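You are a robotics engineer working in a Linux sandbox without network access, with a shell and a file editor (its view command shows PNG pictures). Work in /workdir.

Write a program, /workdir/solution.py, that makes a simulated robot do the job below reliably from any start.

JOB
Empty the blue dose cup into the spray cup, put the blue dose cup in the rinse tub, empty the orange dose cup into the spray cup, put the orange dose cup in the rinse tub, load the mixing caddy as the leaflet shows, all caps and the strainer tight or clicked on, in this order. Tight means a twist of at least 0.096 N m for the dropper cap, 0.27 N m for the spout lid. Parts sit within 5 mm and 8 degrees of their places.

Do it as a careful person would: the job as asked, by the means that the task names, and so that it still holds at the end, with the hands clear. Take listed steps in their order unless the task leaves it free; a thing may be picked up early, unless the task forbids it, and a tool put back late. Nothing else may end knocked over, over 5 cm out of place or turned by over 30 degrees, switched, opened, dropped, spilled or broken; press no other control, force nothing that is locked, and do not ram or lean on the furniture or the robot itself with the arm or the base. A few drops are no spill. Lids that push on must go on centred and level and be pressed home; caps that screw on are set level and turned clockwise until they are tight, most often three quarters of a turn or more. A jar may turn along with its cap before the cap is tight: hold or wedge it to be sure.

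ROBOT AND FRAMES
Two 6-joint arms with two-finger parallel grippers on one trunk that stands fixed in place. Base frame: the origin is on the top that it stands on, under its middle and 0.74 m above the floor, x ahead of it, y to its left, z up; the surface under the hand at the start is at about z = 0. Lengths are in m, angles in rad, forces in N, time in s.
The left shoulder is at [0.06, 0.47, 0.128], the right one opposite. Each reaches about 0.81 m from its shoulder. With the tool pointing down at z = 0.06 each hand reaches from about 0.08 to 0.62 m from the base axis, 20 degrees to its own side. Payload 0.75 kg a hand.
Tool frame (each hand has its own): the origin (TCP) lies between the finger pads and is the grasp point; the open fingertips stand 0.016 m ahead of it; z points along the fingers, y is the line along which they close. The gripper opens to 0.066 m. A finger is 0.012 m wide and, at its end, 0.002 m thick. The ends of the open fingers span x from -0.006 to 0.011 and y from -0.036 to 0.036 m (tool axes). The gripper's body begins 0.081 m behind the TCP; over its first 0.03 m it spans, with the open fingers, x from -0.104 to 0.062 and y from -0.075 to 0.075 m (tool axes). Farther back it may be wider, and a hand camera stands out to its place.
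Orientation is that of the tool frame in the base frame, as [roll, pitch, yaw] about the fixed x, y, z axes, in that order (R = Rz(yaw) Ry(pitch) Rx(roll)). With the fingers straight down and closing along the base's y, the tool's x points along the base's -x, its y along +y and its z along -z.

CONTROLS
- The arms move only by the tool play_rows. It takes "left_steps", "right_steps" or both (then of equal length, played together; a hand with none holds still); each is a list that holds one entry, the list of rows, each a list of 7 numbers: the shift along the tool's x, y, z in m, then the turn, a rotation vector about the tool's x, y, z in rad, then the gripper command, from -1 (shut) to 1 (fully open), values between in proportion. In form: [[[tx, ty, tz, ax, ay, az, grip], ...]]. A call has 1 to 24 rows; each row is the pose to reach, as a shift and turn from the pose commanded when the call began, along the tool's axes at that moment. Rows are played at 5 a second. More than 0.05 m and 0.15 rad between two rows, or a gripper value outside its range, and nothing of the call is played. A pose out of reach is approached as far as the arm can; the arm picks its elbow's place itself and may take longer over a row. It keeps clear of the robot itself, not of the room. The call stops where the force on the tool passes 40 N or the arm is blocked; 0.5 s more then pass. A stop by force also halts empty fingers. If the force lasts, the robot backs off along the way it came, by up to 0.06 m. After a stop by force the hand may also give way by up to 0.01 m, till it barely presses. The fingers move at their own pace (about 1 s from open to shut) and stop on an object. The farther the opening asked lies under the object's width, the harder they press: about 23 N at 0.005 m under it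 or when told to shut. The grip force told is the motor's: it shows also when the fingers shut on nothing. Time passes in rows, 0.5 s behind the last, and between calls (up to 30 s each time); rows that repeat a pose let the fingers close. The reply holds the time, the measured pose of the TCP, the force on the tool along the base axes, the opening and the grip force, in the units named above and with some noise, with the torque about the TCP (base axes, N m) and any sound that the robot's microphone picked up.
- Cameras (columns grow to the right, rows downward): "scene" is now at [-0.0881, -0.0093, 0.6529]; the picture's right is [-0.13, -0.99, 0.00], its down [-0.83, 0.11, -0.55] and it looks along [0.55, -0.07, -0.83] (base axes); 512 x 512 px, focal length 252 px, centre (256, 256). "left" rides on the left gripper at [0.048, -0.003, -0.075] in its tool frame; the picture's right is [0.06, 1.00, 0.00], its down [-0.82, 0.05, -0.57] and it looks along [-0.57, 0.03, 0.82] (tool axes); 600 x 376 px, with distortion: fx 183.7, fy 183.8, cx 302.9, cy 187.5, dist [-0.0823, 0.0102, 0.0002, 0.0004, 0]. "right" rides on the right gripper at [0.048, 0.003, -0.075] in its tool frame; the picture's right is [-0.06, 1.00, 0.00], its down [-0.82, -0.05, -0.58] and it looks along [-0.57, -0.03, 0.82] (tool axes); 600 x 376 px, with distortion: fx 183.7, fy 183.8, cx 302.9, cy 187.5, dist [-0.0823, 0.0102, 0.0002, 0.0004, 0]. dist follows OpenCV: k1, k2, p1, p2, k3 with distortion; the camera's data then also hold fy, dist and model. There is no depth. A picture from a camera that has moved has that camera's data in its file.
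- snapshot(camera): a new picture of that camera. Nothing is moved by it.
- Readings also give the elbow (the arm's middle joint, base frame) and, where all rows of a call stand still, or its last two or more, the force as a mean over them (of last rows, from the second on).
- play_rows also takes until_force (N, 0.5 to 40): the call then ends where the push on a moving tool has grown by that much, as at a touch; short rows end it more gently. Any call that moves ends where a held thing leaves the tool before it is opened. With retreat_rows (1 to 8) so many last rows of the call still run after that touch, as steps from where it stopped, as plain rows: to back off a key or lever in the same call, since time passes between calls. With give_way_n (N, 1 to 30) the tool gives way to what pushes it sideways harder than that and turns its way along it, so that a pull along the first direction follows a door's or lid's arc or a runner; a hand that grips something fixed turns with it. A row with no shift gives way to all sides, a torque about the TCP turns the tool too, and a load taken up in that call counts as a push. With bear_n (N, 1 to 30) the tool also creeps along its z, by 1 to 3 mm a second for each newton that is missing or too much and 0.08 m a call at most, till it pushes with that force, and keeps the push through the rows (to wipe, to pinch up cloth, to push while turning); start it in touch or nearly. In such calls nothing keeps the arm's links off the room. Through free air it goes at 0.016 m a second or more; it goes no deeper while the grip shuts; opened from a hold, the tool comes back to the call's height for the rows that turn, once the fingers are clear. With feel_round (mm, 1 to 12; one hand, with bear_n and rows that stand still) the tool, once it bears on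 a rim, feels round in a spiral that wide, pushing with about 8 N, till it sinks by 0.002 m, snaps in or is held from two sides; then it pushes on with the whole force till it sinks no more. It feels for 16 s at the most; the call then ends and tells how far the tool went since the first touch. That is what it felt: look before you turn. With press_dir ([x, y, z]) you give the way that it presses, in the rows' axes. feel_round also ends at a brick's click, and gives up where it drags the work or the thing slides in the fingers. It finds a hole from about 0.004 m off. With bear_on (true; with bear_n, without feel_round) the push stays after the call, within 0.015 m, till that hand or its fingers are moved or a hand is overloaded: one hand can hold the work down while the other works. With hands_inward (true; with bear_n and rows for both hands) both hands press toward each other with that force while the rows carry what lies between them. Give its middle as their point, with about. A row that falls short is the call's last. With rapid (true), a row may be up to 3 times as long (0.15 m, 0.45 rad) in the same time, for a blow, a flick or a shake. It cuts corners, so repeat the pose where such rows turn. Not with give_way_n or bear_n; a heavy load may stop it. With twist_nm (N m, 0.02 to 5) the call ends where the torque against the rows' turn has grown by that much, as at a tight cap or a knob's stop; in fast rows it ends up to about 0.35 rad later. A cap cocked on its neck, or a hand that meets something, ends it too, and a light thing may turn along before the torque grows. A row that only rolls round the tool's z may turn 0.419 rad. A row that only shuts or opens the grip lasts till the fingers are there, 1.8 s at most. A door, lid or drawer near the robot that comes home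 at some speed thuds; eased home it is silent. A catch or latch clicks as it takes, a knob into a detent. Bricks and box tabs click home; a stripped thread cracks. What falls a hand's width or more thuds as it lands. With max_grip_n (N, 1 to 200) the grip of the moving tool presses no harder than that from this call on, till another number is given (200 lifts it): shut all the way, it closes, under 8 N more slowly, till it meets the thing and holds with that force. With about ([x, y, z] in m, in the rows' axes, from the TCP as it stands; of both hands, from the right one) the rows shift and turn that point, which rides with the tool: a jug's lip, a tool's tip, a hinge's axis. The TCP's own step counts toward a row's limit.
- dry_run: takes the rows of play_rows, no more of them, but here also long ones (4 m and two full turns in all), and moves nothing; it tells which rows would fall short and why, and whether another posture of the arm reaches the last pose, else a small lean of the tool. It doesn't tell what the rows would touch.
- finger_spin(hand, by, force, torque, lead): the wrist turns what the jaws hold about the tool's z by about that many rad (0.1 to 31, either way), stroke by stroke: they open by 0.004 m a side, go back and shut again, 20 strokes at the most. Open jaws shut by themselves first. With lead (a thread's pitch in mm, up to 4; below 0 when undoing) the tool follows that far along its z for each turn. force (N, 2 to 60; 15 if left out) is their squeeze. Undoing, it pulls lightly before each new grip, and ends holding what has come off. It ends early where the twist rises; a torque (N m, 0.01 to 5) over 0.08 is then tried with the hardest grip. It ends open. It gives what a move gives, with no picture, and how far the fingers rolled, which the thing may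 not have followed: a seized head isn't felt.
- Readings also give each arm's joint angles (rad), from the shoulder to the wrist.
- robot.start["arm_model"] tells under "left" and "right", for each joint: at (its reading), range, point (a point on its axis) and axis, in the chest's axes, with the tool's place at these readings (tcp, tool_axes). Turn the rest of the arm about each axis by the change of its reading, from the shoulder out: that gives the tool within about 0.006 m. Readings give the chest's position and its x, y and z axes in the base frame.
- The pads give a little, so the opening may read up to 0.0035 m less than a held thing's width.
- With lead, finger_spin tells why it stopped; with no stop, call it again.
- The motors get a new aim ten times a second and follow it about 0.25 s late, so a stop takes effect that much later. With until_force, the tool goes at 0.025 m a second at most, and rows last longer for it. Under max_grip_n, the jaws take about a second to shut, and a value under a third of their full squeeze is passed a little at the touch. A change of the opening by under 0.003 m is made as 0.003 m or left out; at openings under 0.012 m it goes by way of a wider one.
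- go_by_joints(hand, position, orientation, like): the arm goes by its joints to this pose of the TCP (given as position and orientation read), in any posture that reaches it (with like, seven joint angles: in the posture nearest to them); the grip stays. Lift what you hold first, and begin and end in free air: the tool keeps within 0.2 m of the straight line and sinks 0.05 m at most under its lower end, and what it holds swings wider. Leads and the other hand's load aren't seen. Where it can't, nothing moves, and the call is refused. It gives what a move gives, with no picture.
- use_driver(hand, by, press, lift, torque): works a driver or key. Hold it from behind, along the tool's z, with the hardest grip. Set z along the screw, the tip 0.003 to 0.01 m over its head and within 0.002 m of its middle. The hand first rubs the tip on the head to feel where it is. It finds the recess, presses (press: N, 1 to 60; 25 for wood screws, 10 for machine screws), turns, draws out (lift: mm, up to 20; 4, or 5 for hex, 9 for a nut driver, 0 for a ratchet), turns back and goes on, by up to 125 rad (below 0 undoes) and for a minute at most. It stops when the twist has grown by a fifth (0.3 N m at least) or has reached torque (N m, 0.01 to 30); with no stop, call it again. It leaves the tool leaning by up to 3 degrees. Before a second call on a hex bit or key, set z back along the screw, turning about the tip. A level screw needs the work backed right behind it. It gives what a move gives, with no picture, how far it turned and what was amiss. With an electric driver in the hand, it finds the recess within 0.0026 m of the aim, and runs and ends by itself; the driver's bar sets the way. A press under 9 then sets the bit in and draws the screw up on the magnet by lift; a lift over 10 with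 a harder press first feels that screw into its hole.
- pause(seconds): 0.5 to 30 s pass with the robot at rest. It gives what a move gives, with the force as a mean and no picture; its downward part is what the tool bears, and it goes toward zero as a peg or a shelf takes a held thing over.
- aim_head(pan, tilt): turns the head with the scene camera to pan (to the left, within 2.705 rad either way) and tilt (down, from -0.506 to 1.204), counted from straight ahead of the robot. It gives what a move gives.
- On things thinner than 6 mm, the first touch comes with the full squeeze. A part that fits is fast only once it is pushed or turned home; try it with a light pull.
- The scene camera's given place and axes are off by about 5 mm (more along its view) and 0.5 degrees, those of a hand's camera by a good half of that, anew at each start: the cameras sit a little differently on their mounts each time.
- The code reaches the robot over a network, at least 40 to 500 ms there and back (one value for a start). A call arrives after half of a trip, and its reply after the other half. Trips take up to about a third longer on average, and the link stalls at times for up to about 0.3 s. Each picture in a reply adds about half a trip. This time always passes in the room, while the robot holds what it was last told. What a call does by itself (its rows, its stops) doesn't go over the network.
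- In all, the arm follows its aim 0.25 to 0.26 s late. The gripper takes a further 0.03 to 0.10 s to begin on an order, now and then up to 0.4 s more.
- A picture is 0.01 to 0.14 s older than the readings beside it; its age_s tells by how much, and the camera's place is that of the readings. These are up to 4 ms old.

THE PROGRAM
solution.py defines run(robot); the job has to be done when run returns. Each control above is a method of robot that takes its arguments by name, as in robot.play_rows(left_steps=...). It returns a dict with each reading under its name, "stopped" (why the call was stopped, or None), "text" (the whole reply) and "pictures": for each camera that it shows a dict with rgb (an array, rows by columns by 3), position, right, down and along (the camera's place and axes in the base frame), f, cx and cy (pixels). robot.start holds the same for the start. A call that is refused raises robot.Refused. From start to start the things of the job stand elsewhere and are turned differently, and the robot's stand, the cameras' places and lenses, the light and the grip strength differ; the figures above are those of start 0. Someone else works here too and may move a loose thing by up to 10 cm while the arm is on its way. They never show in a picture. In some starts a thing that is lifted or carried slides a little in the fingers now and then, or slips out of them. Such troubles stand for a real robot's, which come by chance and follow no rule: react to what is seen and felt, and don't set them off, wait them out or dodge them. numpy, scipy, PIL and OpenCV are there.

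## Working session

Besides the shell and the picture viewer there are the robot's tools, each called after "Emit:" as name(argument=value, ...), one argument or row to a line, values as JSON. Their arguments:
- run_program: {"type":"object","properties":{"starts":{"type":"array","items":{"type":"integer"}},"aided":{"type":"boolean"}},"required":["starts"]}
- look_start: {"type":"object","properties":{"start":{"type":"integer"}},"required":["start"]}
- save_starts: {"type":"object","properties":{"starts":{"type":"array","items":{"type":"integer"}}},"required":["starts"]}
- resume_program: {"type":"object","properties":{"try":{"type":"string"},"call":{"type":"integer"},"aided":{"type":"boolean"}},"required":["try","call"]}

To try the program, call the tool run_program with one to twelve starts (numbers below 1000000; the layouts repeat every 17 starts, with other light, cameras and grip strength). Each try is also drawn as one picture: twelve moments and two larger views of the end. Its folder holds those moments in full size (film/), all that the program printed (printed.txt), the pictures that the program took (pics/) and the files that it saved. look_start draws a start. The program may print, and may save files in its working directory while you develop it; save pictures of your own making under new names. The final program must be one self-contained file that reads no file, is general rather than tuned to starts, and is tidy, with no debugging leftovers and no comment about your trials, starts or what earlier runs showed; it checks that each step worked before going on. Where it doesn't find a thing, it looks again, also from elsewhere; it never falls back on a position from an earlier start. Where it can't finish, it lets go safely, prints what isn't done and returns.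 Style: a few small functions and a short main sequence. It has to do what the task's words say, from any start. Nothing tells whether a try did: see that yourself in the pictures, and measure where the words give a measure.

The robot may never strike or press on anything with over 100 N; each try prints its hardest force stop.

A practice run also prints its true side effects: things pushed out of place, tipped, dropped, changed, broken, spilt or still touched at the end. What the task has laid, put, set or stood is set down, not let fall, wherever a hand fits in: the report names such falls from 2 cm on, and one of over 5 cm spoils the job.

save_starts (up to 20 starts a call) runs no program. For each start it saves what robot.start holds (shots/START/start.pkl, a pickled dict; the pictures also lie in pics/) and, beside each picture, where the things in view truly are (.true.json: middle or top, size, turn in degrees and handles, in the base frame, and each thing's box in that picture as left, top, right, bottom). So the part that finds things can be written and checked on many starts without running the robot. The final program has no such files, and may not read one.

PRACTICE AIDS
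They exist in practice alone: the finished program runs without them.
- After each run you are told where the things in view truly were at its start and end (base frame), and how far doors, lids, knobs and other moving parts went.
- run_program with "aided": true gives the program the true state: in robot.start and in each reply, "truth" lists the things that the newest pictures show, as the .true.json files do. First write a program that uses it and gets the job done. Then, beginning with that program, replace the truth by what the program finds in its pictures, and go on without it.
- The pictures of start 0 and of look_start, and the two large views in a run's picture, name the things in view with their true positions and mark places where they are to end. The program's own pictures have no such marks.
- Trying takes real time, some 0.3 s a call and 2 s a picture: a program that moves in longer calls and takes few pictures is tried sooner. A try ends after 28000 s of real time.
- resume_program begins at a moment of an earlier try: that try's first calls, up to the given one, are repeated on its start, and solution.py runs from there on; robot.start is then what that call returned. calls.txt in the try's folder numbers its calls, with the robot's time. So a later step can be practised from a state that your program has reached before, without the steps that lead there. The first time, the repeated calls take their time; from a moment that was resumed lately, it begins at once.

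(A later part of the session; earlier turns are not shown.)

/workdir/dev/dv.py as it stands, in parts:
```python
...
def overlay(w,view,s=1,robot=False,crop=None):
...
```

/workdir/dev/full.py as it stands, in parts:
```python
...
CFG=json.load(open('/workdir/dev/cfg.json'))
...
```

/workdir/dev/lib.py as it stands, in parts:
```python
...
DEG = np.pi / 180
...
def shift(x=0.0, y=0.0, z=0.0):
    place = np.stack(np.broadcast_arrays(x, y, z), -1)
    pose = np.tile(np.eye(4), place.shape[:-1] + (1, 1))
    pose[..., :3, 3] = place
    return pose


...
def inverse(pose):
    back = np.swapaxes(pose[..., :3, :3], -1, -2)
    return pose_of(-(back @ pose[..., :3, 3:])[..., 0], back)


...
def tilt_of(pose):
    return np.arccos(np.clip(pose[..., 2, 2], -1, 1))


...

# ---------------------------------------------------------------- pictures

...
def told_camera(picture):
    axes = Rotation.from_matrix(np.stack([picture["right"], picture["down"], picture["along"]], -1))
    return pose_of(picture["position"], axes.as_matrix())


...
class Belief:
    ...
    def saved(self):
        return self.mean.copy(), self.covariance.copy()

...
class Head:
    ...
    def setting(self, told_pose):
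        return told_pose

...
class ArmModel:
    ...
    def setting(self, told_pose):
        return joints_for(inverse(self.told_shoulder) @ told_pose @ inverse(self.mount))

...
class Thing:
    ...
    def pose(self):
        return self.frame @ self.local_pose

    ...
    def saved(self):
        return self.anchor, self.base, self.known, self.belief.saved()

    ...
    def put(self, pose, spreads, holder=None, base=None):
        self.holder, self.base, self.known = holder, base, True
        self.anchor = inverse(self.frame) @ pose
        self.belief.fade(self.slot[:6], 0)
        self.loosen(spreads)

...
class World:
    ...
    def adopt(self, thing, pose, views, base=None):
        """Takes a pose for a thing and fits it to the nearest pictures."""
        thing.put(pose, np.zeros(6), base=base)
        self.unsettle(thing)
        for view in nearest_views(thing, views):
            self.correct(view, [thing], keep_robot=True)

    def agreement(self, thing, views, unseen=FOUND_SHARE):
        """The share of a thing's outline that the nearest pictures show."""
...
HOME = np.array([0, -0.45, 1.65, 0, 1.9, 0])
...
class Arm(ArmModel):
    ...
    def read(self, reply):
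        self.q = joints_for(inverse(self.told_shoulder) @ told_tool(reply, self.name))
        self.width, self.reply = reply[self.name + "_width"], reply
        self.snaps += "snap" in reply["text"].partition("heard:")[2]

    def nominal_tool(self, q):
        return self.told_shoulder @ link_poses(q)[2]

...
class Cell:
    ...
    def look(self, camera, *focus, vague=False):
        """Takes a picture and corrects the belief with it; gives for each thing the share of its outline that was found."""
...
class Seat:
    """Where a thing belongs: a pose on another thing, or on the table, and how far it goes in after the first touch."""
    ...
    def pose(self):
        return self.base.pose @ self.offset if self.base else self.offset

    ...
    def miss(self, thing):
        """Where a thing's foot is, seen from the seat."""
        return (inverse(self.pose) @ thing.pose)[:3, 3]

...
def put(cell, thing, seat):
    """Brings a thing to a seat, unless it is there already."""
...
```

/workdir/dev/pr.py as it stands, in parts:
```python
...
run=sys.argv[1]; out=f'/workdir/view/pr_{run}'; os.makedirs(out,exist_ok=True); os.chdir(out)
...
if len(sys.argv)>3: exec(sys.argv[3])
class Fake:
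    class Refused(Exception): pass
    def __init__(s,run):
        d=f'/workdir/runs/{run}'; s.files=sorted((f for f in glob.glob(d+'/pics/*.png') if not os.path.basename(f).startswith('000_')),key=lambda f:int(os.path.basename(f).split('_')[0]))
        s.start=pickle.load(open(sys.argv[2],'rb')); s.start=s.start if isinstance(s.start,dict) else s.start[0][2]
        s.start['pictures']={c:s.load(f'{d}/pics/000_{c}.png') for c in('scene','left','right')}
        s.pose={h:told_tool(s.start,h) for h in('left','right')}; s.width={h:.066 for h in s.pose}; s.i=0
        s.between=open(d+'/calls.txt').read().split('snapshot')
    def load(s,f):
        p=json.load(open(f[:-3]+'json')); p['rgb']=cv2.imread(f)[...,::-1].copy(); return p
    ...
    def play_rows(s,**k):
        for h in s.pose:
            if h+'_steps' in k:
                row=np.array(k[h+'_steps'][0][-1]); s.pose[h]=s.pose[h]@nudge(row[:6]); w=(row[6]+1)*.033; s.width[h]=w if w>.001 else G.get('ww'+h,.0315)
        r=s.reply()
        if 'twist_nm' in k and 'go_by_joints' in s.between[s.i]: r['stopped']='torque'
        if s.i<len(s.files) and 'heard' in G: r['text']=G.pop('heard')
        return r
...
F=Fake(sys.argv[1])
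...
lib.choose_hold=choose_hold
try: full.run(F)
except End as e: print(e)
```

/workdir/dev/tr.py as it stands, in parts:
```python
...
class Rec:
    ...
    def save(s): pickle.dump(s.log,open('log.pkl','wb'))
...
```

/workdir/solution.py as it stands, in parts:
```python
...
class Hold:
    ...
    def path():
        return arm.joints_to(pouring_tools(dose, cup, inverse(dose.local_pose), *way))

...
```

```bash
cd /workdir; md5sum solution.py; python3 - <<'E'
import glob,os
d='/workdir/runs/059_start167'
files=sorted((os.path.basename(f) for f in glob.glob(d+'/pics/*.png') if not os.path.basename(f).startswith('000_')),key=lambda f:int(f.split('_')[0]))
L=[l.split() for l in open(d+'/calls.txt') if l.strip() and l.split()[0].isdigit()]
i=0; cur=[]
for l in L:
    if l[3]=='snapshot':
        if int(files[i].split('_')[0])>=950: print(l[0],l[1],files[i],' '.join(cur))
        i+=1; cur=[]
    else: cur.append(l[3][:2])
print(i,len(files))
E
grep -v -E "QGAP|settle|fingers" view/pr_059_start167/out.txt | cut -c1-220 | tail -22
```

```text
07d464e0a4b36f21418253bdc4b1d29a  solution.py
887 2170.1 951_right.png pl pl pl pl pl pl
889 2174.9 953_right.png pl
895 2185.8 959_right.png pl pl pl pl pl
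897 2190.5 961_right.png pl
903 2202.3 967_right.png pl pl pl pl pl
905 2207.1 969_right.png pl
911 2217.8 977_right.png pl pl pl pl pl
913 2222.4 980_right.png pl
921 2235.0 995_right.png pl pl pl pl pl pl pl
926 2244.7 1004_right.png pl pl pl pl
934 2262.6 1012_left.png go pl pl go pl pl pl
939 2285.8 1018_right.png pl pl pl pl
941 2292.0 1020_right.png pl
944 2305.1 1023_right.png pl pl
947 2314.2 1026_right.png pl pl
949 2319.3 1028_right.png pl
952 2329.3 1031_right.png pl pl
954 2335.0 1033_right.png pl
957 2346.3 1036_right.png pl pl
959 2351.4 1038_right.png pl
962 2364.3 1041_right.png pl pl
964 2367.5 1043_right.png pl
967 2376.8 1046_right.png pl pl
969 2382.0 1049_right.png pl
972 2392.1 1052_right.png pl pl
974 2397.4 1054_right.png pl
977 2408.4 1057_right.png pl pl
979 2413.6 1059_right.png pl
982 2426.4 1062_right.png pl pl
985 2435.3 1065_right.png pl pl
987 2440.4 1067_right.png pl
990 2450.5 1070_right.png pl pl
992 2455.9 1072_right.png pl
995 2467.2 1075_right.png pl pl
997 2472.2 1077_right.png pl
1000 2485.0 1080_right.png pl pl
1003 2493.8 1083_right.png pl pl
1005 2499.1 1085_right.png pl
1008 2509.1 1089_right.png pl pl
1010 2514.2 1091_right.png pl
1013 2525.5 1094_right.png pl pl
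1015 2530.7 1096_right.png pl
1018 2544.4 1099_right.png pl pl
1021 2554.6 1102_right.png pl pl
1023 2559.6 1104_right.png pl
1026 2569.5 1107_right.png pl pl
1028 2574.6 1109_right.png pl
1031 2585.3 1112_right.png pl pl
1033 2590.2 1114_right.png pl
1037 2604.4 1118_right.png pl pl pl
1039 2607.1 1120_right.png pl
278 278
[ 794]   look right dtool [ 1.7 -0.7 -0.5] spo_lid:89
[ 799]   PIC 959_right.png
[ 800]   look right dtool [ 1.1 -0.  -0. ] spo_lid:89
[ 800]   stroke 6 grip(w60,l-0) resisted False cap [304.3 -95.9  99.8] tilt 0.8 None None
[ 801]   PIC 961_right.png
[ 802]   look right dtool [ 1.3 -0.5  2.4] spo_lid:90
[ 807]   PIC 967_right.png
[ 808]   look right dtool [ 2.2  0.4 -0. ] spo_lid:91
[ 808]   stroke 6 grip(w60,l-0) resisted False cap [304.2 -96.3 100. ] tilt 0.9 None None
[ 809]   PIC 969_right.png
[ 810]   look right dtool [ 1.1 -0.9  0.8] spo_lid:87
[ 815]   PIC 977_right.png
[ 816]   look right dtool [1.4 0.1 0.7] spo_lid:88
[ 816]   stroke 6 grip(w60,l-0) resisted False cap [304.2 -96.3  99.6] tilt 0.7 None None
[ 817]   PIC 980_right.png
[ 818]   look right dtool [ 0.5 -0.9  0.3] spo_lid:86
[ 823]   PIC 995_right.png
[ 824]   look right dtool [ 1.5 -1.4  1.3] spo_lid:85
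[ 824]   stroke 6 grip(w60,l-0) resisted False cap [304.5 -95.8  98.7] tilt 0.9 None None
[ 825]   PIC 1004_right.png
[ 826]   look right dtool [ -0.3   0.3 -38.6] spo_lid:88
[ 829]   STOPPED torque
```

```bash
cd /workdir/dev; grep -n -A22 "^def begin" tr.py; grep -n -A10 "^def checkpoint" tr.py; grep -A12 "STEP 14" ../view/pr_059_start167/out.txt | grep PIC | head -1; mkdir -p /workdir/view/ck167; cp ../view/pr_059_start167/ck_14.pkl /workdir/view/ck167/; cp ../view/pr_059_start160/ck_{4,7}.pkl /workdir/view/ck167/
```

```text
79:def begin(robot,ck=None):
80-    if ck:
81-        cell,n=pickle.load(open(ck if ck.startswith('/') else '/workdir/runs/'+ck,'rb')); R=Rec(robot,n); cell.robot=R
82-        for a in cell.arms:
83-            q=a.q; a.robot=R; a.learned=np.clip(a.learned,-.003,.003) if 'old' in G else a.learned
84-            if a.name+'_position' in robot.start: a.read(robot.start)
85-            if norm(q-a.q)>.03: print('RESUME MISMATCH',a.name,q-a.q); G['R']=R; a.guess_command()
86-        for a,b in (cell.arms,cell.arms[::-1]): a.partner=b
87-        G['R']=R
88-    else:
89-        R=G['R']=Rec(robot); cell=Cell(R)
90-    G['cell']=cell
91-    return cell
92-def guarded(f):
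93-    def run(robot):
94-        t0=time.time()
95-        try: f(robot)
96-        except Exception: s=traceback.format_exc(); note(s); print(s[-600:])
97-        finally:
98-            G['R'].save(); print('real',round(time.time()-t0),'cpu',round(time.process_time()),'calls',G['R'].n)
99-    return run
100-def truth_gap(thing):
101-    x=G['R'].truth.get(thing.name.replace('capped ',''))
73:def checkpoint(cell,tag):
74-    R=cell.robot; cell.robot=None
75-    for a in cell.arms: a.robot=None
76-    pickle.dump((cell,R.n),open(f'ck_{tag}.pkl','wb')); cell.robot=R
77-    for a in cell.arms: a.robot=R
78-    note('CHECKPOINT',tag,'call',R.n)
79-def begin(robot,ck=None):
80-    if ck:
81-        cell,n=pickle.load(open(ck if ck.startswith('/') else '/workdir/runs/'+ck,'rb')); R=Rec(robot,n); cell.robot=R
82-        for a in cell.arms:
83-            q=a.q; a.robot=R; a.learned=np.clip(a.learned,-.003,.003) if 'old' in G else a.learned
[ 733]     PIC 871_left.png
```

```bash
cd /workdir/dev; export OMP_NUM_THREADS=1; python3 - <<'E'
s=open('pr.py').read()
s=s.replace("if 'twist_nm' in k and 'go_by_joints' in s.between[s.i]:","if 'twist_nm' in k and ('go_by_joints' in s.between[s.i] or num(s.files[s.i]) in G.get('res',())):")
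s=s.replace("class Fake:","num=lambda f:int(os.path.basename(f).split('_')[0])\nclass Fake:")
s=s.replace("try: full.run(F)","""if 'from' in G:
    full.CFG['ck']=G['from'][0]; F.i=[num(f) for f in F.files].index(G['from'][1])
    for a in pickle.load(open(G['from'][0],'rb'))[0].arms:
        F.pose[a.name]=a.nominal_tool(a.command); T=a.nominal_tool(a.q)
        F.start[a.name+'_position']=T[:3,3].tolist(); F.start[a.name+'_orientation']=Rotation.from_matrix(T[:3,:3]).as_euler('xyz').tolist()
try: full.run(F)""")
open('pr.py','w').write(s)
E
(time python3 pr.py 059_start167 /workdir/shots/167/start.pkl "G['res']=(977,995); G['from']=('/workdir/view/ck167/ck_14.pkl',871)") 2>&1 | tail -5;  grep -v -E "QGAP|settle|fingers" ../view/pr_059_start167/out.txt | cut -c1-220 | sed -n '/PIC 977/,$p' | head -90
```

```text
diverged /workdir/runs/059_start167/pics/1033_right.png vs left

real	0m29.195s
user	0m28.701s
sys	0m0.430s
[ 816]   PIC 977_right.png
[ 817]   look right dtool [1.4 0.1 0.7] spo_lid:88
[ 817]   stroke 6 grip(w60,l-0) resisted True cap [304.2 -96.3  99.6] tilt 0.7 None None
[ 818]   PIC 980_right.png
[ 819]   look right dtool [ 0.5 -0.9  0.3] spo_lid:86
[ 822]   STOPPED torque
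[ 825]   PIC 995_right.png
[ 826]   look right dtool [ 2.  -0.4  1.7] spo_lid:85
[ 826]   stroke 3 grip(w60,l-0) resisted True cap [304.5 -95.8  98.7] tilt 0.9 None None
[ 830]   PIC 1004_right.png
[ 831]   look right dtool [-0.1  0.4  1.6] spo_lid:49
[ 837]   PIC 1012_left.png
[ 838]   look left dtool [-2.9  6.3  0.5] bot_boa:27 cap_pai:48 spr_cup:81(12.0,9.7) spo_lid:86
[ 841] CHECKPOINT 15 call 841
[ 841] STEP 15 keep the spray cup in the caddy real 21
[ 841] find  capped spray cup
[ 841]   inspect  capped spray cup
[ 842]     PIC 1018_right.png
[ 843]     look right dtool [-0.9 -2.1 -2.7] cap_spr:43(4.4,5.5)
[ 844]     PIC 1020_right.png
[ 845]     look right dtool [ 1.4  1.3 -0.4] cap_spr:45(1.7,0.9)
[ 845]    -> 0.7776
[ 845]   INSPECTED capped spray cup 0.78 agree 0.45 rate 0.19 base 
[ 846] HOLDS capped spray cup False [-0.4 -2.5  2.4] lean 6.5 
[ 846] HOLDMATCH 0.0227
[ 846] pick  capped spray cup hold(right,grip(w20,l-0),1)
[ 846]   approach  capped spray cup hold(right,grip(w20,l-0),1)
[ 847]     PIC 1023_right.png
[ 848]     look right dtool [-12.2 -14.1   3.3] cap_spr:44
[ 850]     PIC 1026_right.png
[ 851]     look right dtool [  -2.8 -157.9  -73.5] cap_spr:56(6.5,5.7)
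[ 855]   PIC 1028_right.png
[ 856]   look right dtool [  37.9 -150.8  -73.2] cap_spr:17
[ 856]   TROUBLE the capped spray cup is not where it was
[ 856] recover  keep_load=1
[ 858]   PIC 1031_right.png
[ 859]   look right dtool [110.6 -83.6  82.7] cap_spr:33
[ 859] find  capped spray cup
[ 859]   inspect  capped spray cup
```

```bash
cd /workdir/dev; grep -n "^def \|^class " tr.py; grep -n -A22 "^def overlay" tr.py *.py | head -40; ls ../view/pr_059_start167 ../view/pr_059_start167/ov 2>/dev/null | head -50; cat ../src/p2b_things.py
```

```text
7:def note(*a):
9:class Rec:
29:def short(x):
40:def wrap(owner,name,result=False):
54:def abbr(n): w=n.split(); return w[0][:5] if len(w)==1 else w[0][:3]+'_'+w[1][:3]
56:def look(self,camera,*focus,vague=False):
66:def settle(self,tool,*a,**k):
70:def sf(self,*a,**k):
73:def checkpoint(cell,tag):
79:def begin(robot,ck=None):
92:def guarded(f):
100:def truth_gap(thing):
106:def follow(self,waypoints,*a,**k):
113:def tr(n): x=G['R'].truth.get(n); return x and (x['centre'],x['yaw'],x['tilt'],x.get('foot_top_z'))
116:def stroke(cell,cap,twist,count,*a):
121:def ho(*a):
dv.py:15:def overlay(w,view,s=1,robot=False,crop=None):
dv.py-16-    A=np.array([[s,0,(s-1)/2],[0,s,(s-1)/2]],float); size=(int(view.rgb.shape[1]*s),int(view.rgb.shape[0]*s))
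dv.py-17-    if crop is not None:
dv.py-18-        c=view.project(crop[0])[0]; s=crop[2]/(2*crop[1]*view.focal[0]/norm(crop[0]-view.eye)); A=np.array([[s,0,crop[2]/2-s*c[0]],[0,s,crop[2]/2-s*c[1]]]); size=(crop[2],crop[2])
dv.py-19-    im=cv2.warpAffine(view.rgb,A,size,flags=cv2.INTER_CUBIC)
dv.py-20-    def dots(P,c):
dv.py-21-        uv,ok=view.project(P)
dv.py-22-        for u in (uv[ok]@A[:,:2].T+A[:,2]).round().astype(int):
dv.py-23-            if 0<=u[0]<size[0] and 0<=u[1]<size[1]: im[u[1]:u[1]+1+(s>2.5),u[0]:u[0]+1+(s>2.5)]=c
dv.py-24-    for t in w.known(): dots(t.placed(w.visible_outline(view,t)),(255,0,255))
dv.py-25-    if robot:
dv.py-26-        for sh,p in view.robot_bodies+FIXTURES: dots(carry(p,sh.skin),(255,255,0))
dv.py-27-    return im
dv.py-28-def truth_name(t):
dv.py-29-    n=t['name'].replace(' dropper','').replace('paint strainer','strainer').replace('mixing ','').replace(' inside','')
dv.py-30-    if n=='dropper cap': n={29:'orange cap',27:'blue cap',25:'black cap'}[round(t['size'][0]*1000)]
dv.py-31-    return n
dv.py-32-def truths(s):
dv.py-33-    T={}
dv.py-34-    for c in('scene','left','right'):
dv.py-35-        for t in json.load(open(f'/workdir/shots/{s%17}/pics/000_{c}.true.json'))['things']: T.setdefault(truth_name(t),t)
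dv.py-36-    return T
dv.py-37-if not hasattr(lib,'look_over'): lib.look_over=None
../view/pr_059_start167:
ck_0.pkl
ck_1.pkl
ck_10.pkl
ck_11.pkl
ck_12.pkl
ck_13.pkl
ck_14.pkl
ck_15.pkl
ck_2.pkl
ck_3.pkl
ck_4.pkl
ck_5.pkl
ck_6.pkl
ck_7.pkl
ck_8.pkl
ck_9.pkl
log.pkl
moves.pkl
out.txt
ov
views

../view/pr_059_start167/ov:
0007_left.jpg
0009_left.jpg
0012_left.jpg
0014_left.jpg
0017_left.jpg
0019_left.jpg
0021_left.jpg
0024_left.jpg
0027_right.jpg
0029_right.jpg
0032_right.jpg
0034_right.jpg
0037_right.jpg
0039_right.jpg
0041_right.jpg
0044_right.jpg
0047_right.jpg
0049_right.jpg
0052_right.jpg
0054_right.jpg
0056_right.jpg
0058_right.jpg
0060_right.jpg
0062_right.jpg
0064_right.jpg
0066_right.jpg


def dose_cup(colour):
    return Lathe((0, 0, 0, colour), (14, 0, 0.5, colour), (17.6, 44, 0, colour), (0, 44, 0, colour))


def bottle(radius, shoulder, neck_foot, neck_radius, collar_top, height, colour, collar, *labels):
    return Lathe((0, 0, 0, colour), (radius, 0, 2.5, colour), *((radius, z, 0, band) for z, band in labels),
                 (radius, shoulder, 3, colour), (neck_radius, neck_foot, 0, collar), (neck_radius, collar_top, 0, colour),
                 (neck_radius, height, 0.3, colour), (0, height, 0, colour))


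def plain_cap(radius, height, colour):
    return Lathe((0, 0, 0, colour), (radius, 0, 0.3, colour), (radius, height, 1, colour), (0, height, 0, colour))


@dataclass
class Thread:
    """The cap that belongs on a jar, how far it overlaps the jar when set on and when tight, and the twist to reach."""
    cap: str
    loose: float
    tight: float
    torque: float


HOLES = {"reducer": (0.038, 0.080, 0.0265, 0.008), "gloss": (0.038, -0.005, 0.022, 0.008),
         "paint": (0.038, -0.080, 0.019, 0.008), "spray cup": (-0.038, 0.0, 0.027, 0.008)}
FLATS = {
    "caddy": Block(*levels(160, 250, 0, 32), SLATE, BLACK, tuple(HOLES.values())),
    "cup board": Block(*levels(250, 180, 0, 8), WOOD, WOOD),
    "bottle board": Block(*levels(250, 160, 0, 8), WOOD, WOOD),
    "rinse tub": Tub(160, 90, 22, 4, PURPLE),
    "leaflet": Block((0, 0, 190, -210, 210), (266, 130, 134, -210, 210), WHITE, WHITE),
}
PARTS = {
    "reducer": bottle(25.6, 122.3, 128.5, 11.6, 137.7, 148, WHITE, ORANGE, (40, GREY), (100, WHITE)),
    "gloss": bottle(21.1, 92.4, 98.5, 10.6, 107.8, 118, SKY, BLUE, (31.5, GREY), (70, SKY)),
    "paint": bottle(18.1, 70.5, 77.5, 9.6, 86.5, 97, WHITE, BLACK),
    "spray cup": ClearCup(26, 82, 44),
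    "blue dose cup": dose_cup(BLUE),
    "orange dose cup": dose_cup(ORANGE),
    "spout lid": Lathe((0, 0, 0, GREY), (29.9, 0, 0.5, GREY), (29.9, 13.8, 1, GREY), (20, 13.8, 0, GREY), (16, 20, 0, GREY),
                       (10, 20, 0, GREY), (10, 34, 0.3, GREY), (6.5, 34, 0, BLACK), (0, 34, 0, BLACK)),
    "orange cap": plain_cap(14.65, 19, ORANGE),
    "blue cap": plain_cap(13.65, 19, BLUE),
    "black cap": plain_cap(12.65, 19, BLACK),
    "dust cap": plain_cap(13.7, 28.3, RED),
    "strainer": Lathe((0, 0, 0, YELLOW), (6.1, 0, 0.5, YELLOW), (6.1, 13.3, 0, YELLOW), (8.5, 13.3, 0, YELLOW),
                      (8.5, 22.3, 0.3, YELLOW), (0, 22.3, 0, YELLOW)),
}
BOTTLES, DROPPER_CAPS = ("reducer", "gloss", "paint"), ("orange cap", "blue cap", "black cap")
THREADS = {**{jar: Thread(cap, 10.5 * MM, 14.5 * MM, 0.17) for jar, cap in zip(BOTTLES, DROPPER_CAPS)},
           "spray cup": Thread("spout lid", 6 * MM, 10.5 * MM, 0.31)}
SHAPES = {**FLATS, **PARTS, **{"capped " + jar: Capped(PARTS[jar], PARTS[thread.cap], PARTS[jar].height - thread.tight)
                               for jar, thread in THREADS.items()}}
DOSE_CUPS = ("blue dose cup", "orange dose cup")
OPEN_CUPS = (*DOSE_CUPS, "spray cup", "capped spray cup")
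FINGERS = [(sign, Block((z0, x0, x1, *sorted((sign * y0, sign * y1))), (z1, x2, x3, *sorted((sign * y2, sign * y3))), spacing=spacing))
           for sign in (1, -1) for z0, x0, x1, y0, y1, z1, x2, x3, y2, y3, spacing in
           ((-45, -23, 25, 6, 27, 16, -3, 10.5, 0, 3, (30, 30, 7)), (-78, -24, 24, 6, 28, -45, -23, 25, 6, 27, 25))]
HAND_BLOCKS = [Block((z0, x0, x1, -half, half), (z1, x2, x3, -half, half)) for z0, x0, x1, z1, x2, x3, half in
               ((-97, -28, 28, -77, -28, 28, 75), (-133, -80, -25, -113, -111, -25, 22), (-113, -111, -70, -94, -104, -96, 22),
                (-93, 28, 63, -72, 28, 63, 12), (-130, -37, 20, -97, -37, 20, 20), (-215, -32, 36, -130, -36, 38, 36))]
FOREARM_BLOCK = Block((-30, -28, 28, -36, 36), (325, -28, 28, -36, 36), spacing=35)
UPPER_ARM_BLOCK = Block((0, -25, 25, -45, 45), (320, -25, 80, -45, 45), spacing=30)
PEDESTAL = Lathe((0, 0, 0, BLACK), (106, 0, 0, BLACK), (106, 9, 0, BLACK), (72, 9, 0, BLACK), (72, 160, 0, BLACK), (0, 160, 0, BLACK))
POLE_FOOT, POLE = plain_cap(52, 30, SLATE), Block((0, -34, 34, -30, 30), (560, -125, -80, -24, 24))
FIXTURES = [(PEDESTAL, shift(*place[:2])) for place in SHOULDERS.values()] + [(POLE_FOOT, shift()), (POLE, shift())]
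TABLE_LOW, TABLE_HIGH = np.array([-0.04, -0.70]), np.array([0.72, 0.54])
FLOOR_HEIGHTS = {"caddy": 0.032, "cup board": 0.008, "bottle board": 0.008, "rinse tub": 0.004}
STANDING_OR_LYING = ((False, [0]), (True, np.arange(0, 360, 15) * DEG))
WAYS_TO_REST = {**{name: ((False, np.arange(-24, 25, 4) * DEG),) for name in FLATS},
                "rinse tub": ((False, np.arange(-90, 90, 6) * DEG),), "spout lid": STANDING_OR_LYING[:1]}
```

```bash
cd /workdir/view/pr_059_start167; sed -n 54,66p ../../dev/tr.py; python3 - <<'E'
from PIL import Image
W=Image.new('RGB',(1600,1000))
import glob
for i,n in enumerate(['0826_right','0831_right','0838_left','0843_right']):
    im=Image.open(f'ov/{n}.jpg'); W.paste(im.resize((800,500)),(800*(i%2),500*(i//2)))
W.save('/workdir/view/sheet.png')
E
```

```text
def abbr(n): w=n.split(); return w[0][:5] if len(w)==1 else w[0][:3]+'_'+w[1][:3]
_look=Cell.look
def look(self,camera,*focus,vague=False):
    w=self.world; before={t:t.local_pose for t in w.known()}; tool0=camera.tool if camera is not w.head else None
    sh=_look(self,camera,*focus,vague=vague); v=self.view; G['npic']+=1; n=G['R'].n
    mv={t:gap(p,t.local_pose) for t,p in before.items()}
    note('look',camera.name,'' if tool0 is None else 'dtool '+str((gap(tool0,camera.tool)[:3]*1000).round(1)),' '.join(f"{abbr(t.name)}:{100*x:.0f}"+(f"({norm(mv[t][:3])*1000:.1f},{norm(mv[t][3:])/DEG:.1f})" if norm(mv[t][:3])>.001 or norm(mv[t][3:])>DEG else '') for t,x in sh.items() if x<.5 and t.name!='leaflet' or t in focus or t.holder or norm(mv[t][:3])>.001 or norm(mv[t][3:])>DEG))
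    if G.get('ov',True):
        os.makedirs('ov',exist_ok=True); cv2.imwrite(f'ov/{n:04d}_{camera.name}.jpg',overlay(w,v,1.5)[...,::-1],[1,85])
    return sh
Cell.look=look
_settle=Arm.settle
def settle(self,tool,*a,**k):
```

View /workdir/view/sheet.png

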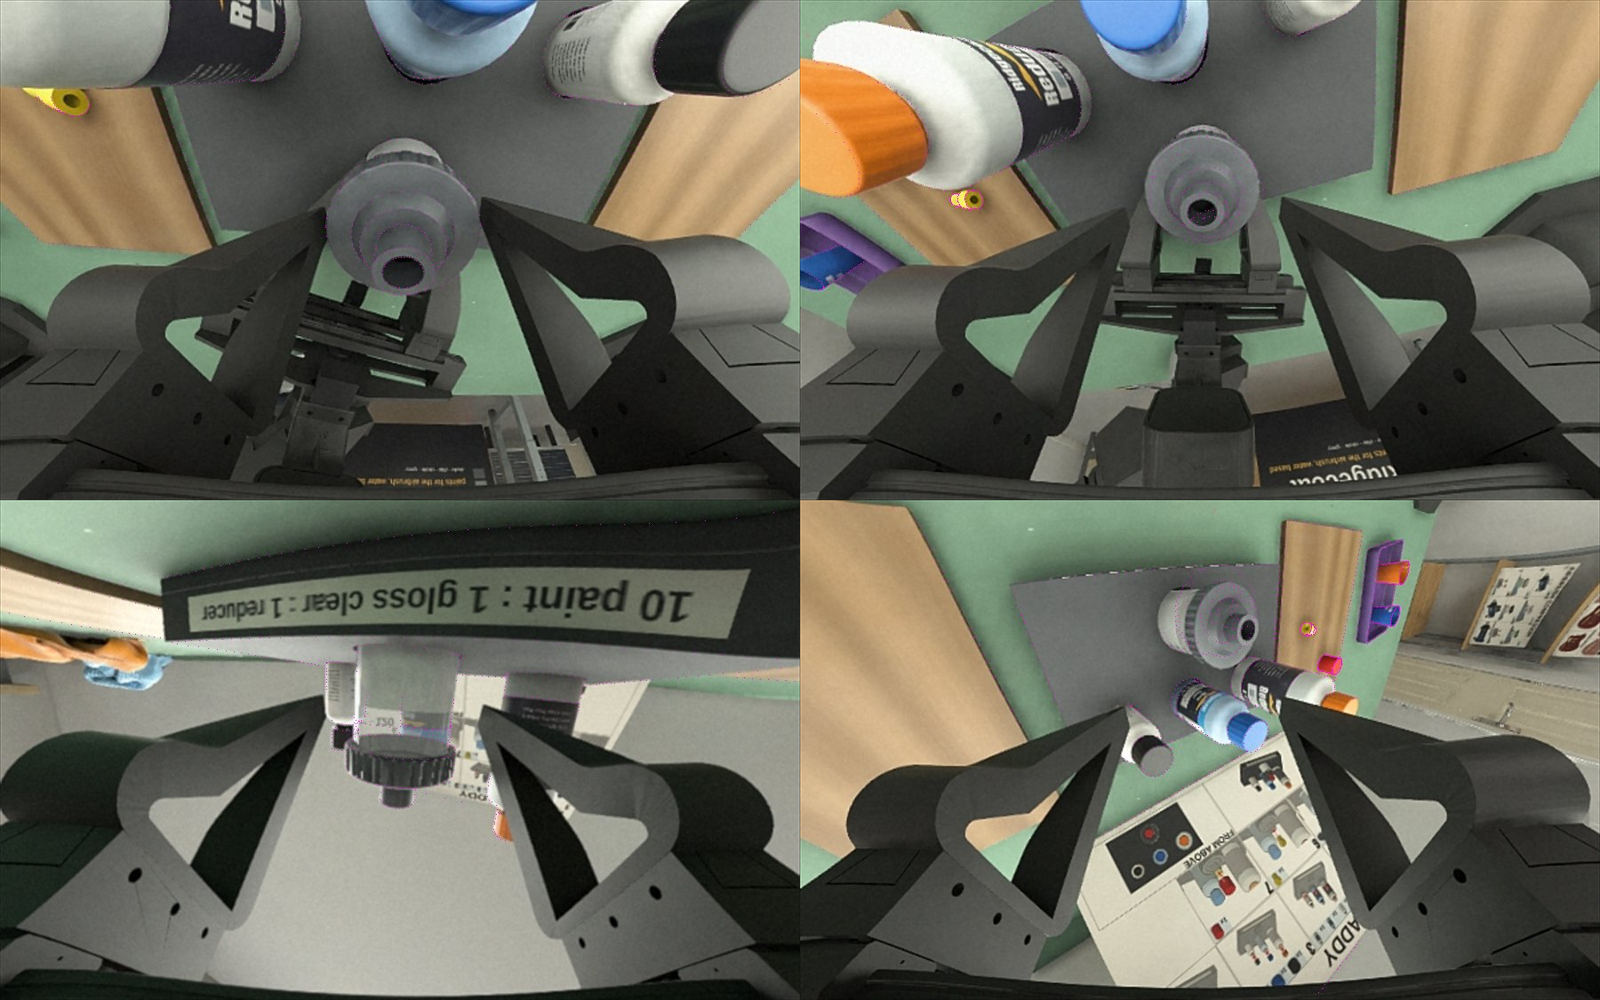

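```bash
cd /workdir/dev; export OMP_NUM_THREADS=1; cat > t167.py <<'E'
import pickle,json,cv2,sys
from dv import *
import lib
from lib import *
cell,n=pickle.load(open('/workdir/view/pr_059_start167/ck_15.pkl','rb')); w=cell.world
def load(n,c='right'):
    f=f'/workdir/runs/059_start167/pics/{n}_{c}.png'; p=json.load(open(f[:-3]+'json')); p['rgb']=cv2.imread(f)[...,::-1].copy(); return p
class R:
    def snapshot(s,camera): return {'pictures':{camera:load(s.n,camera)}}
cell.robot=r=R(); arm=cell.arms[1]; cup=w['spray cup']; seat=Seat(w['caddy'],shift(-.038,0,.008),.024)
for a in cell.arms: a.q=HOME.copy()
def st(): return (seat.miss(cup)*1000).round(1), round(tilt_of(inverse(seat.pose)@cup.pose)/DEG,1)
print('before',st(),'goal',cup.goal and (cup.goal.pose[:3,3]-seat.pose[:3,3]).round(4))
views=[]
for r.n in 1018,1020:
    arm.q=arm.setting(told_camera(load(r.n))); s=cell.look(arm); views.append(cell.view); print(r.n,round(s[cup],2),st(),{t.name:round(x,2) for t,x in s.items()})
print('agree',w.agreement(cup,views))
b=cup.saved()
cup.put(seat.pose,np.zeros(6),base=seat.base); print('at seat',w.agreement(cup,views))
w.adopt(cup,seat.pose,views,seat.base); print('adopted',w.agreement(cup,views),st())
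ims=[overlay(w,v,crop=(cup.middle,.075,700)) for v in views]
cv2.imwrite('/workdir/view/sheet.png',np.hstack(ims)[...,::-1])
E
python3 t167.py; cat ../src/p3_vision.py
```

```text
before (array([ 0.6,  0.7, -1.1]), np.float64(0.4)) goal [0. 0. 0.]
1018 0.42 (array([-1.6, -1.8,  1.9]), np.float64(5.9)) {'caddy': np.float64(0.85), 'cup board': np.float64(0.99), 'bottle board': np.float64(0.98), 'rinse tub': np.float64(0.92), 'capped reducer': np.float64(0.87), 'capped gloss': np.float64(0.89), 'capped paint': np.float64(0.66), 'capped spray cup': np.float64(0.42), 'blue dose cup': np.float64(0.82), 'orange dose cup': np.float64(0.94), 'dust cap': np.float64(0.98), 'strainer': np.float64(0.93)}
1020 0.43 (array([-0.2, -2.5,  2.5]), np.float64(6.7)) {'caddy': np.float64(0.88), 'cup board': np.float64(1.0), 'bottle board': np.float64(0.98), 'capped reducer': np.float64(0.67), 'capped gloss': np.float64(0.82), 'capped spray cup': np.float64(0.43)}
agree 0.44869588243082215
at seat 0.8406570310731724
adopted 0.4661512538408167 (array([ 5.6,  2.5, -0.4]), np.float64(6.7))


# ---------------------------------------------------------------- pictures

TABLE_RGB = np.array([119, 148, 127], np.float32)
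# Ranges of hue, saturation and brightness, in the light that gives the table TABLE_RGB.
PALETTE = (
    (TABLE, (-170, -120), (0.045, 0.14), (-0.9, 0.4)),
    (GROUND, (-170, -120), (0.05, 0.14), (-0.8, 0.4)),
    (GROUND, (-65, -25), (0.06, 0.16), (-0.6, 0.4)),
    (WOOD, (-65, -25), (0.045, 0.14), (-1.3, 0.35)),
    (BLACK, (-360, 360), (-1, 0.045), (-9, -0.35)),
    (BLACK, (-360, 360), (-1, 0.11), (-9, -0.95)),
    (GREY, (-360, 360), (-1, 0.042), (-9, 0.2)),
    (GREY, (-360, 360), (-1, 0.11), (-9, -0.95)),
    (SLATE, (-360, 360), (-1, 0.035), (-0.55, 0.0)),
    (WHITE, (-360, 360), (-1, 0.045), (-0.12, 9)),
    (ORANGE, (-62, -20), (0.165, 1), (-9, 9)),
    (BLUE, (98, 142), (0.115, 1), (-9, 0.5)),
    (BLUE, (95, 155), (0.06, 1), (-9, -0.5)),
    (SKY, (100, 170), (0.025, 0.22), (-0.45, 9)),
    (YELLOW, (-108, -66), (0.12, 1), (-0.9, 9)),
    (RED, (-14, 14), (0.16, 1), (-9, 9)),
    (PURPLE, (42, 88), (0.07, 1), (-9, 0.4)),
)
# The same colours under sheen or in glaring light, where they count only against a background that is none of these.
PALE_PALETTE = (
    (ORANGE, (-95, -15), (0.06, 1), (-9, 9)),
    (BLUE, (92, 155), (0.04, 1), (-9, 0.5)),
    (SKY, (-360, 360), (-1, 0.045), (0.1, 9)),
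    (YELLOW, (-112, -62), (0.06, 1), (0.2, 9)),
    (RED, (-20, 20), (0.07, 1), (-9, 9)),
    (PURPLE, (35, 92), (0.035, 1), (-9, 9)),
)


@lru_cache
def colour_table(pale=False):
    """How surely each shade is each colour, from 0 to 1."""
    red, green, blue = grid(*[np.arange(80) * 4.0 + 2] * 3).T
    total = red + green + blue + 30
    features = (np.arctan2(blue - green, red - green) / DEG, np.hypot(blue - green, red - green) / total,
                np.log(total / (TABLE_RGB.sum() + 30)))
    table = np.zeros((len(total), OTHER + 1), np.float32)
    for colour, *ranges in PALETTE + PALE_PALETTE * pale:
        inside = [np.clip(0.5 + np.minimum(value - low, high - value) / blur, 0, 1)
                  for value, (low, high), blur in zip(features, ranges, (12, 0.025, 0.2))]
        table[:, colour] = np.maximum(table[:, colour], np.prod(inside, 0))
    return table


def shade_of(rgb, gain):
    """The colour table's row for each pixel; a warm colour's red or a pale one's blue is guessed where bright light clips it."""
    red, green, blue = np.moveaxis(rgb.astype(np.float32), -1, 0)
    red = red + np.maximum(green - blue, 0) * ((red > 248) & (red - green > 0.4 * (green - blue)))
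    blue = np.maximum(blue, (blue > 248) * green * gain[1] / gain[2])
    red, green, blue = (np.clip(channel * factor / 4, 0, 79).astype(np.int32) for channel, factor in zip((red, green, blue), gain))
    return (red * 80 + green) * 80 + blue


def white_balance(rgb, gain=None):
    """Factors that give the table in a picture TABLE_RGB; with none to go on from, most of the picture is taken to be grey."""
    pixels = rgb[::2, ::2].reshape(-1, 3) + np.float32(0.01)
    gain = np.median(pixels[:, 1:2] / pixels, 0) if gain is None else gain
    red, green, blue = (pixels * gain).T
    table = pixels[(green > 1.15 * red) & (green > 1.07 * blue) & (pixels[:, 1] > 50)]
    return TABLE_RGB / np.median(table, 0) if len(table) > 1500 else gain


def told_camera(picture):
    axes = Rotation.from_matrix(np.stack([picture["right"], picture["down"], picture["along"]], -1))
    return pose_of(picture["position"], axes.as_matrix())


class View:
    """A picture with the camera that took it and the robot's parts as they stood."""

    def __init__(self, camera, picture, robot_bodies):
        self.camera, self.rgb, self.robot_bodies = camera, picture["rgb"], robot_bodies
        self.setting = camera.setting(told_camera(picture))
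        self.focal = np.array([picture["f"], picture.get("fy", picture["f"])])
        self.centre = np.array([picture["cx"], picture["cy"]]) - 0.5
        self.lens = picture.get("dist", np.zeros(5))
        self.gain = camera.gain = white_balance(self.rgb, camera.gain)
        self.shades = shade_of(self.rgb, self.gain)
        self.refresh()

    def refresh(self):
        self.pose = self.camera.camera_at(self.setting)
        self.eye = self.pose[:3, 3]

    def twists(self):
        return self.camera.belief.twists(self.camera.slot, lambda errors: self.camera.camera_at(self.setting, errors))

    def project(self, points):
        """Pixels of points, and whether they lie in the picture."""
        x, y, depth = (self.pose[:3, :3].T @ (points - self.eye).reshape(-1, 3).T).reshape(3, *points.shape[:-1])
        x, y = x / np.maximum(depth, 1e-3), y / np.maximum(depth, 1e-3)
        (k1, k2, p1, p2), square = self.lens[:4], x * x + y * y
        scale = 1 + square * (k1 + k2 * square) + 2 * (p2 * x + p1 * y)
        column = (x * scale + square * p2) * self.focal[0] + self.centre[0]
        row = (y * scale + square * p1) * self.focal[1] + self.centre[1]
        inside = (column > 3) & (row > 3) & (column < self.rgb.shape[1] - 4) & (row < self.rgb.shape[0] - 4) & (square < 5)
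        return np.stack([column, row], -1).clip(-100, 1000), inside

    def shades_at(self, points):
        pixels, inside = self.project(points)
        cells = (pixels * inside[..., None] + 0.5).astype(int)
        return self.shades[cells[..., 1], cells[..., 0]], inside

    def brightness(self, points):
        pixels = self.project(points)[0][None].astype(np.float32)
        return np.median(cv2.remap(self.rgb, pixels, None, cv2.INTER_LINEAR).sum(-1))

    def strips(self, pixels, normals, offsets):
        """The colours along a line across each outline point."""
        lines = pixels[:, None] + offsets[:, None] * normals[:, None]
        image, sideways = self.rgb.astype(np.float32), normals[:, None, ::-1] * (1, -1)
        return sum(cv2.remap(image, (lines + k * sideways).astype(np.float32), None, cv2.INTER_CUBIC, borderMode=cv2.BORDER_REPLICATE)
                   for k in (-1, 0, 1)) / 3


def hidden(eye, points, bodies, margin):
    """Whether the lines of sight to points pass through one of the bodies, or nearer to it than the margin."""
    length, rays = norm(points - eye), unit(points - eye)
    blocked = np.zeros(len(points), bool)
    for shape, pose in bodies:
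        middle = pose[:3, :3] @ shape.opaque.middle + pose[:3, 3] - eye
        nearest = rays @ middle
        half = np.sqrt(np.maximum((shape.opaque.reach + margin) ** 2 - middle @ middle + nearest ** 2, 0))
        start, end = np.maximum(nearest - half, 0), np.minimum(nearest + half, length - 2 * MM)
        near = np.nonzero((start < end) & ~blocked)[0]
        if not len(near):
            continue
        way = np.linspace(start[near], end[near], 24, axis=-1)
        distance = shape.opaque.distance(carry(inverse(pose), eye + way[..., None] * rays[near, None]))
        blocked[near] = (distance < np.minimum(0.1 * (length[near, None] - way) - 0.8 * MM, margin)).any(-1)
    return blocked


def find_edges(view, outline, pixels, normals, reach):
    """For each outline point: how far out along its normal the fitting edge lies, and how sure that is."""
    offsets = np.arange(-np.ceil(reach.max()) - 4, np.ceil(reach.max()) + 4.1, 0.5)
    strips = view.strips(pixels, normals, offsets)
    strength = 2 * norm(gaussian_filter1d(strips * view.gain, 1.2, axis=1, order=1))
    shades = shade_of(strips, view.gain)
    sure, pale = (colour_table(pale)[shades, outline["inner"][:, None]] for pale in (False, True))
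    inner = gaussian_filter1d([sure, pale / 2], 1)
    before, behind = np.roll(inner, 4, -1), np.roll(inner, -4, -1)
    clear, crease = (outline["inner"] == CLEAR)[:, None], (outline["inner"] == outline["outer"])[:, None]
    fine = np.clip((5 - reach[:, None]) / 2.5, 0, 1)
    colours = np.where(crease, 0, (before - behind).max(0, initial=0)) + fine * np.where(clear, 0.5, 0.08 + 0.3 * before[0])
    peak = (strength >= np.roll(strength, 1, 1)) & (strength >= np.roll(strength, -1, 1)) & (np.abs(offsets) <= reach[:, None])
    sureness = peak * np.clip((strength - 2) / 6, 0, 1) * colours
    merit = sureness * np.sqrt(np.minimum(strength, 25)) * np.exp(-(offsets / reach[:, None]) ** 2)
    rows, best = np.arange(len(merit)), merit.argmax(1).clip(1, len(offsets) - 2)
    left, middle, right = (strength[rows, best + k] for k in (-1, 0, 1))
    between = np.clip((left - right) / np.minimum(left - 2 * middle + right, -1e-6), -1, 1)
    return offsets[best] + 0.25 * between, np.minimum(sureness[rows, best], 1)


@lru_cache(None)
def sketch(shape, direction):
    """Pairs of points just inside and outside a shape's outline, and its colour there, from a rough direction."""
    eye = shape.middle + 0.4 * unit(np.array(direction) + 0.01)
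    outline = shape.outline(eye)
    outline = outline[(outline["inner"] != outline["outer"]) & (outline["inner"] != CLEAR)]
    outline = outline[~hidden(eye, outline["point"], [(shape, np.eye(4))], -0.5 * MM)]
    outline = outline[np.linspace(0, len(outline) - 1, min(len(outline), int(24 + 400 * shape.reach))).astype(int)]
    sight = unit(outline["point"] - eye)
    across = unit(np.cross(outline["tangent"], sight))
    across *= np.sign((across * outline["outward"]).sum(-1, keepdims=True)) * np.clip(shape.reach / 5, 3 * MM, 4.5 * MM)
    return np.stack([outline["point"] - across, outline["point"] + across], 1), outline["inner"]


def resemblance(view, shape, poses):
    """How well a picture shows a shape at each of many poses, 1 at best; the more poses, the fewer points."""
    stride = 1 + min(len(poses) // 700, 3)
    poses = shape.facing(poses, view.eye)
    eyes = carry(inverse(poses), view.eye[None])[:, 0]
    directions = np.round(4 * unit(eyes - shape.middle)).astype(int)
    groups, scores = directions @ (100, 10, 1), np.zeros(len(poses))
    for group in np.unique(groups):
        members = groups == group
        direction = directions[members.argmax()]
        pairs, colours = (values[::stride] for values in sketch(shape, tuple(direction)))
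        shades, inside = view.shades_at(carry(poses[members], pairs.swapaxes(0, 1)[:, None]))
        inner, outer = colour_table()[shades, colours]
        ground_inside, ground_outside = colour_table()[shades, np.where(colours == WOOD, TABLE, GROUND)]
        votes = inner * (1 - 0.85 * outer) + 0.45 * (1 - inner) * ((1 - ground_inside) * ground_outside - ground_inside)
        pale_inner, pale_outer = colour_table(True)[shades, colours]
        votes += pale_inner * (1 - pale_outer) * np.maximum(0.8 - votes, 0)
        scores[members] = (inside.all(0) * votes).sum(-1) / np.maximum(inside.all(0).sum(-1), 0.6 * len(colours))
    return scores
```

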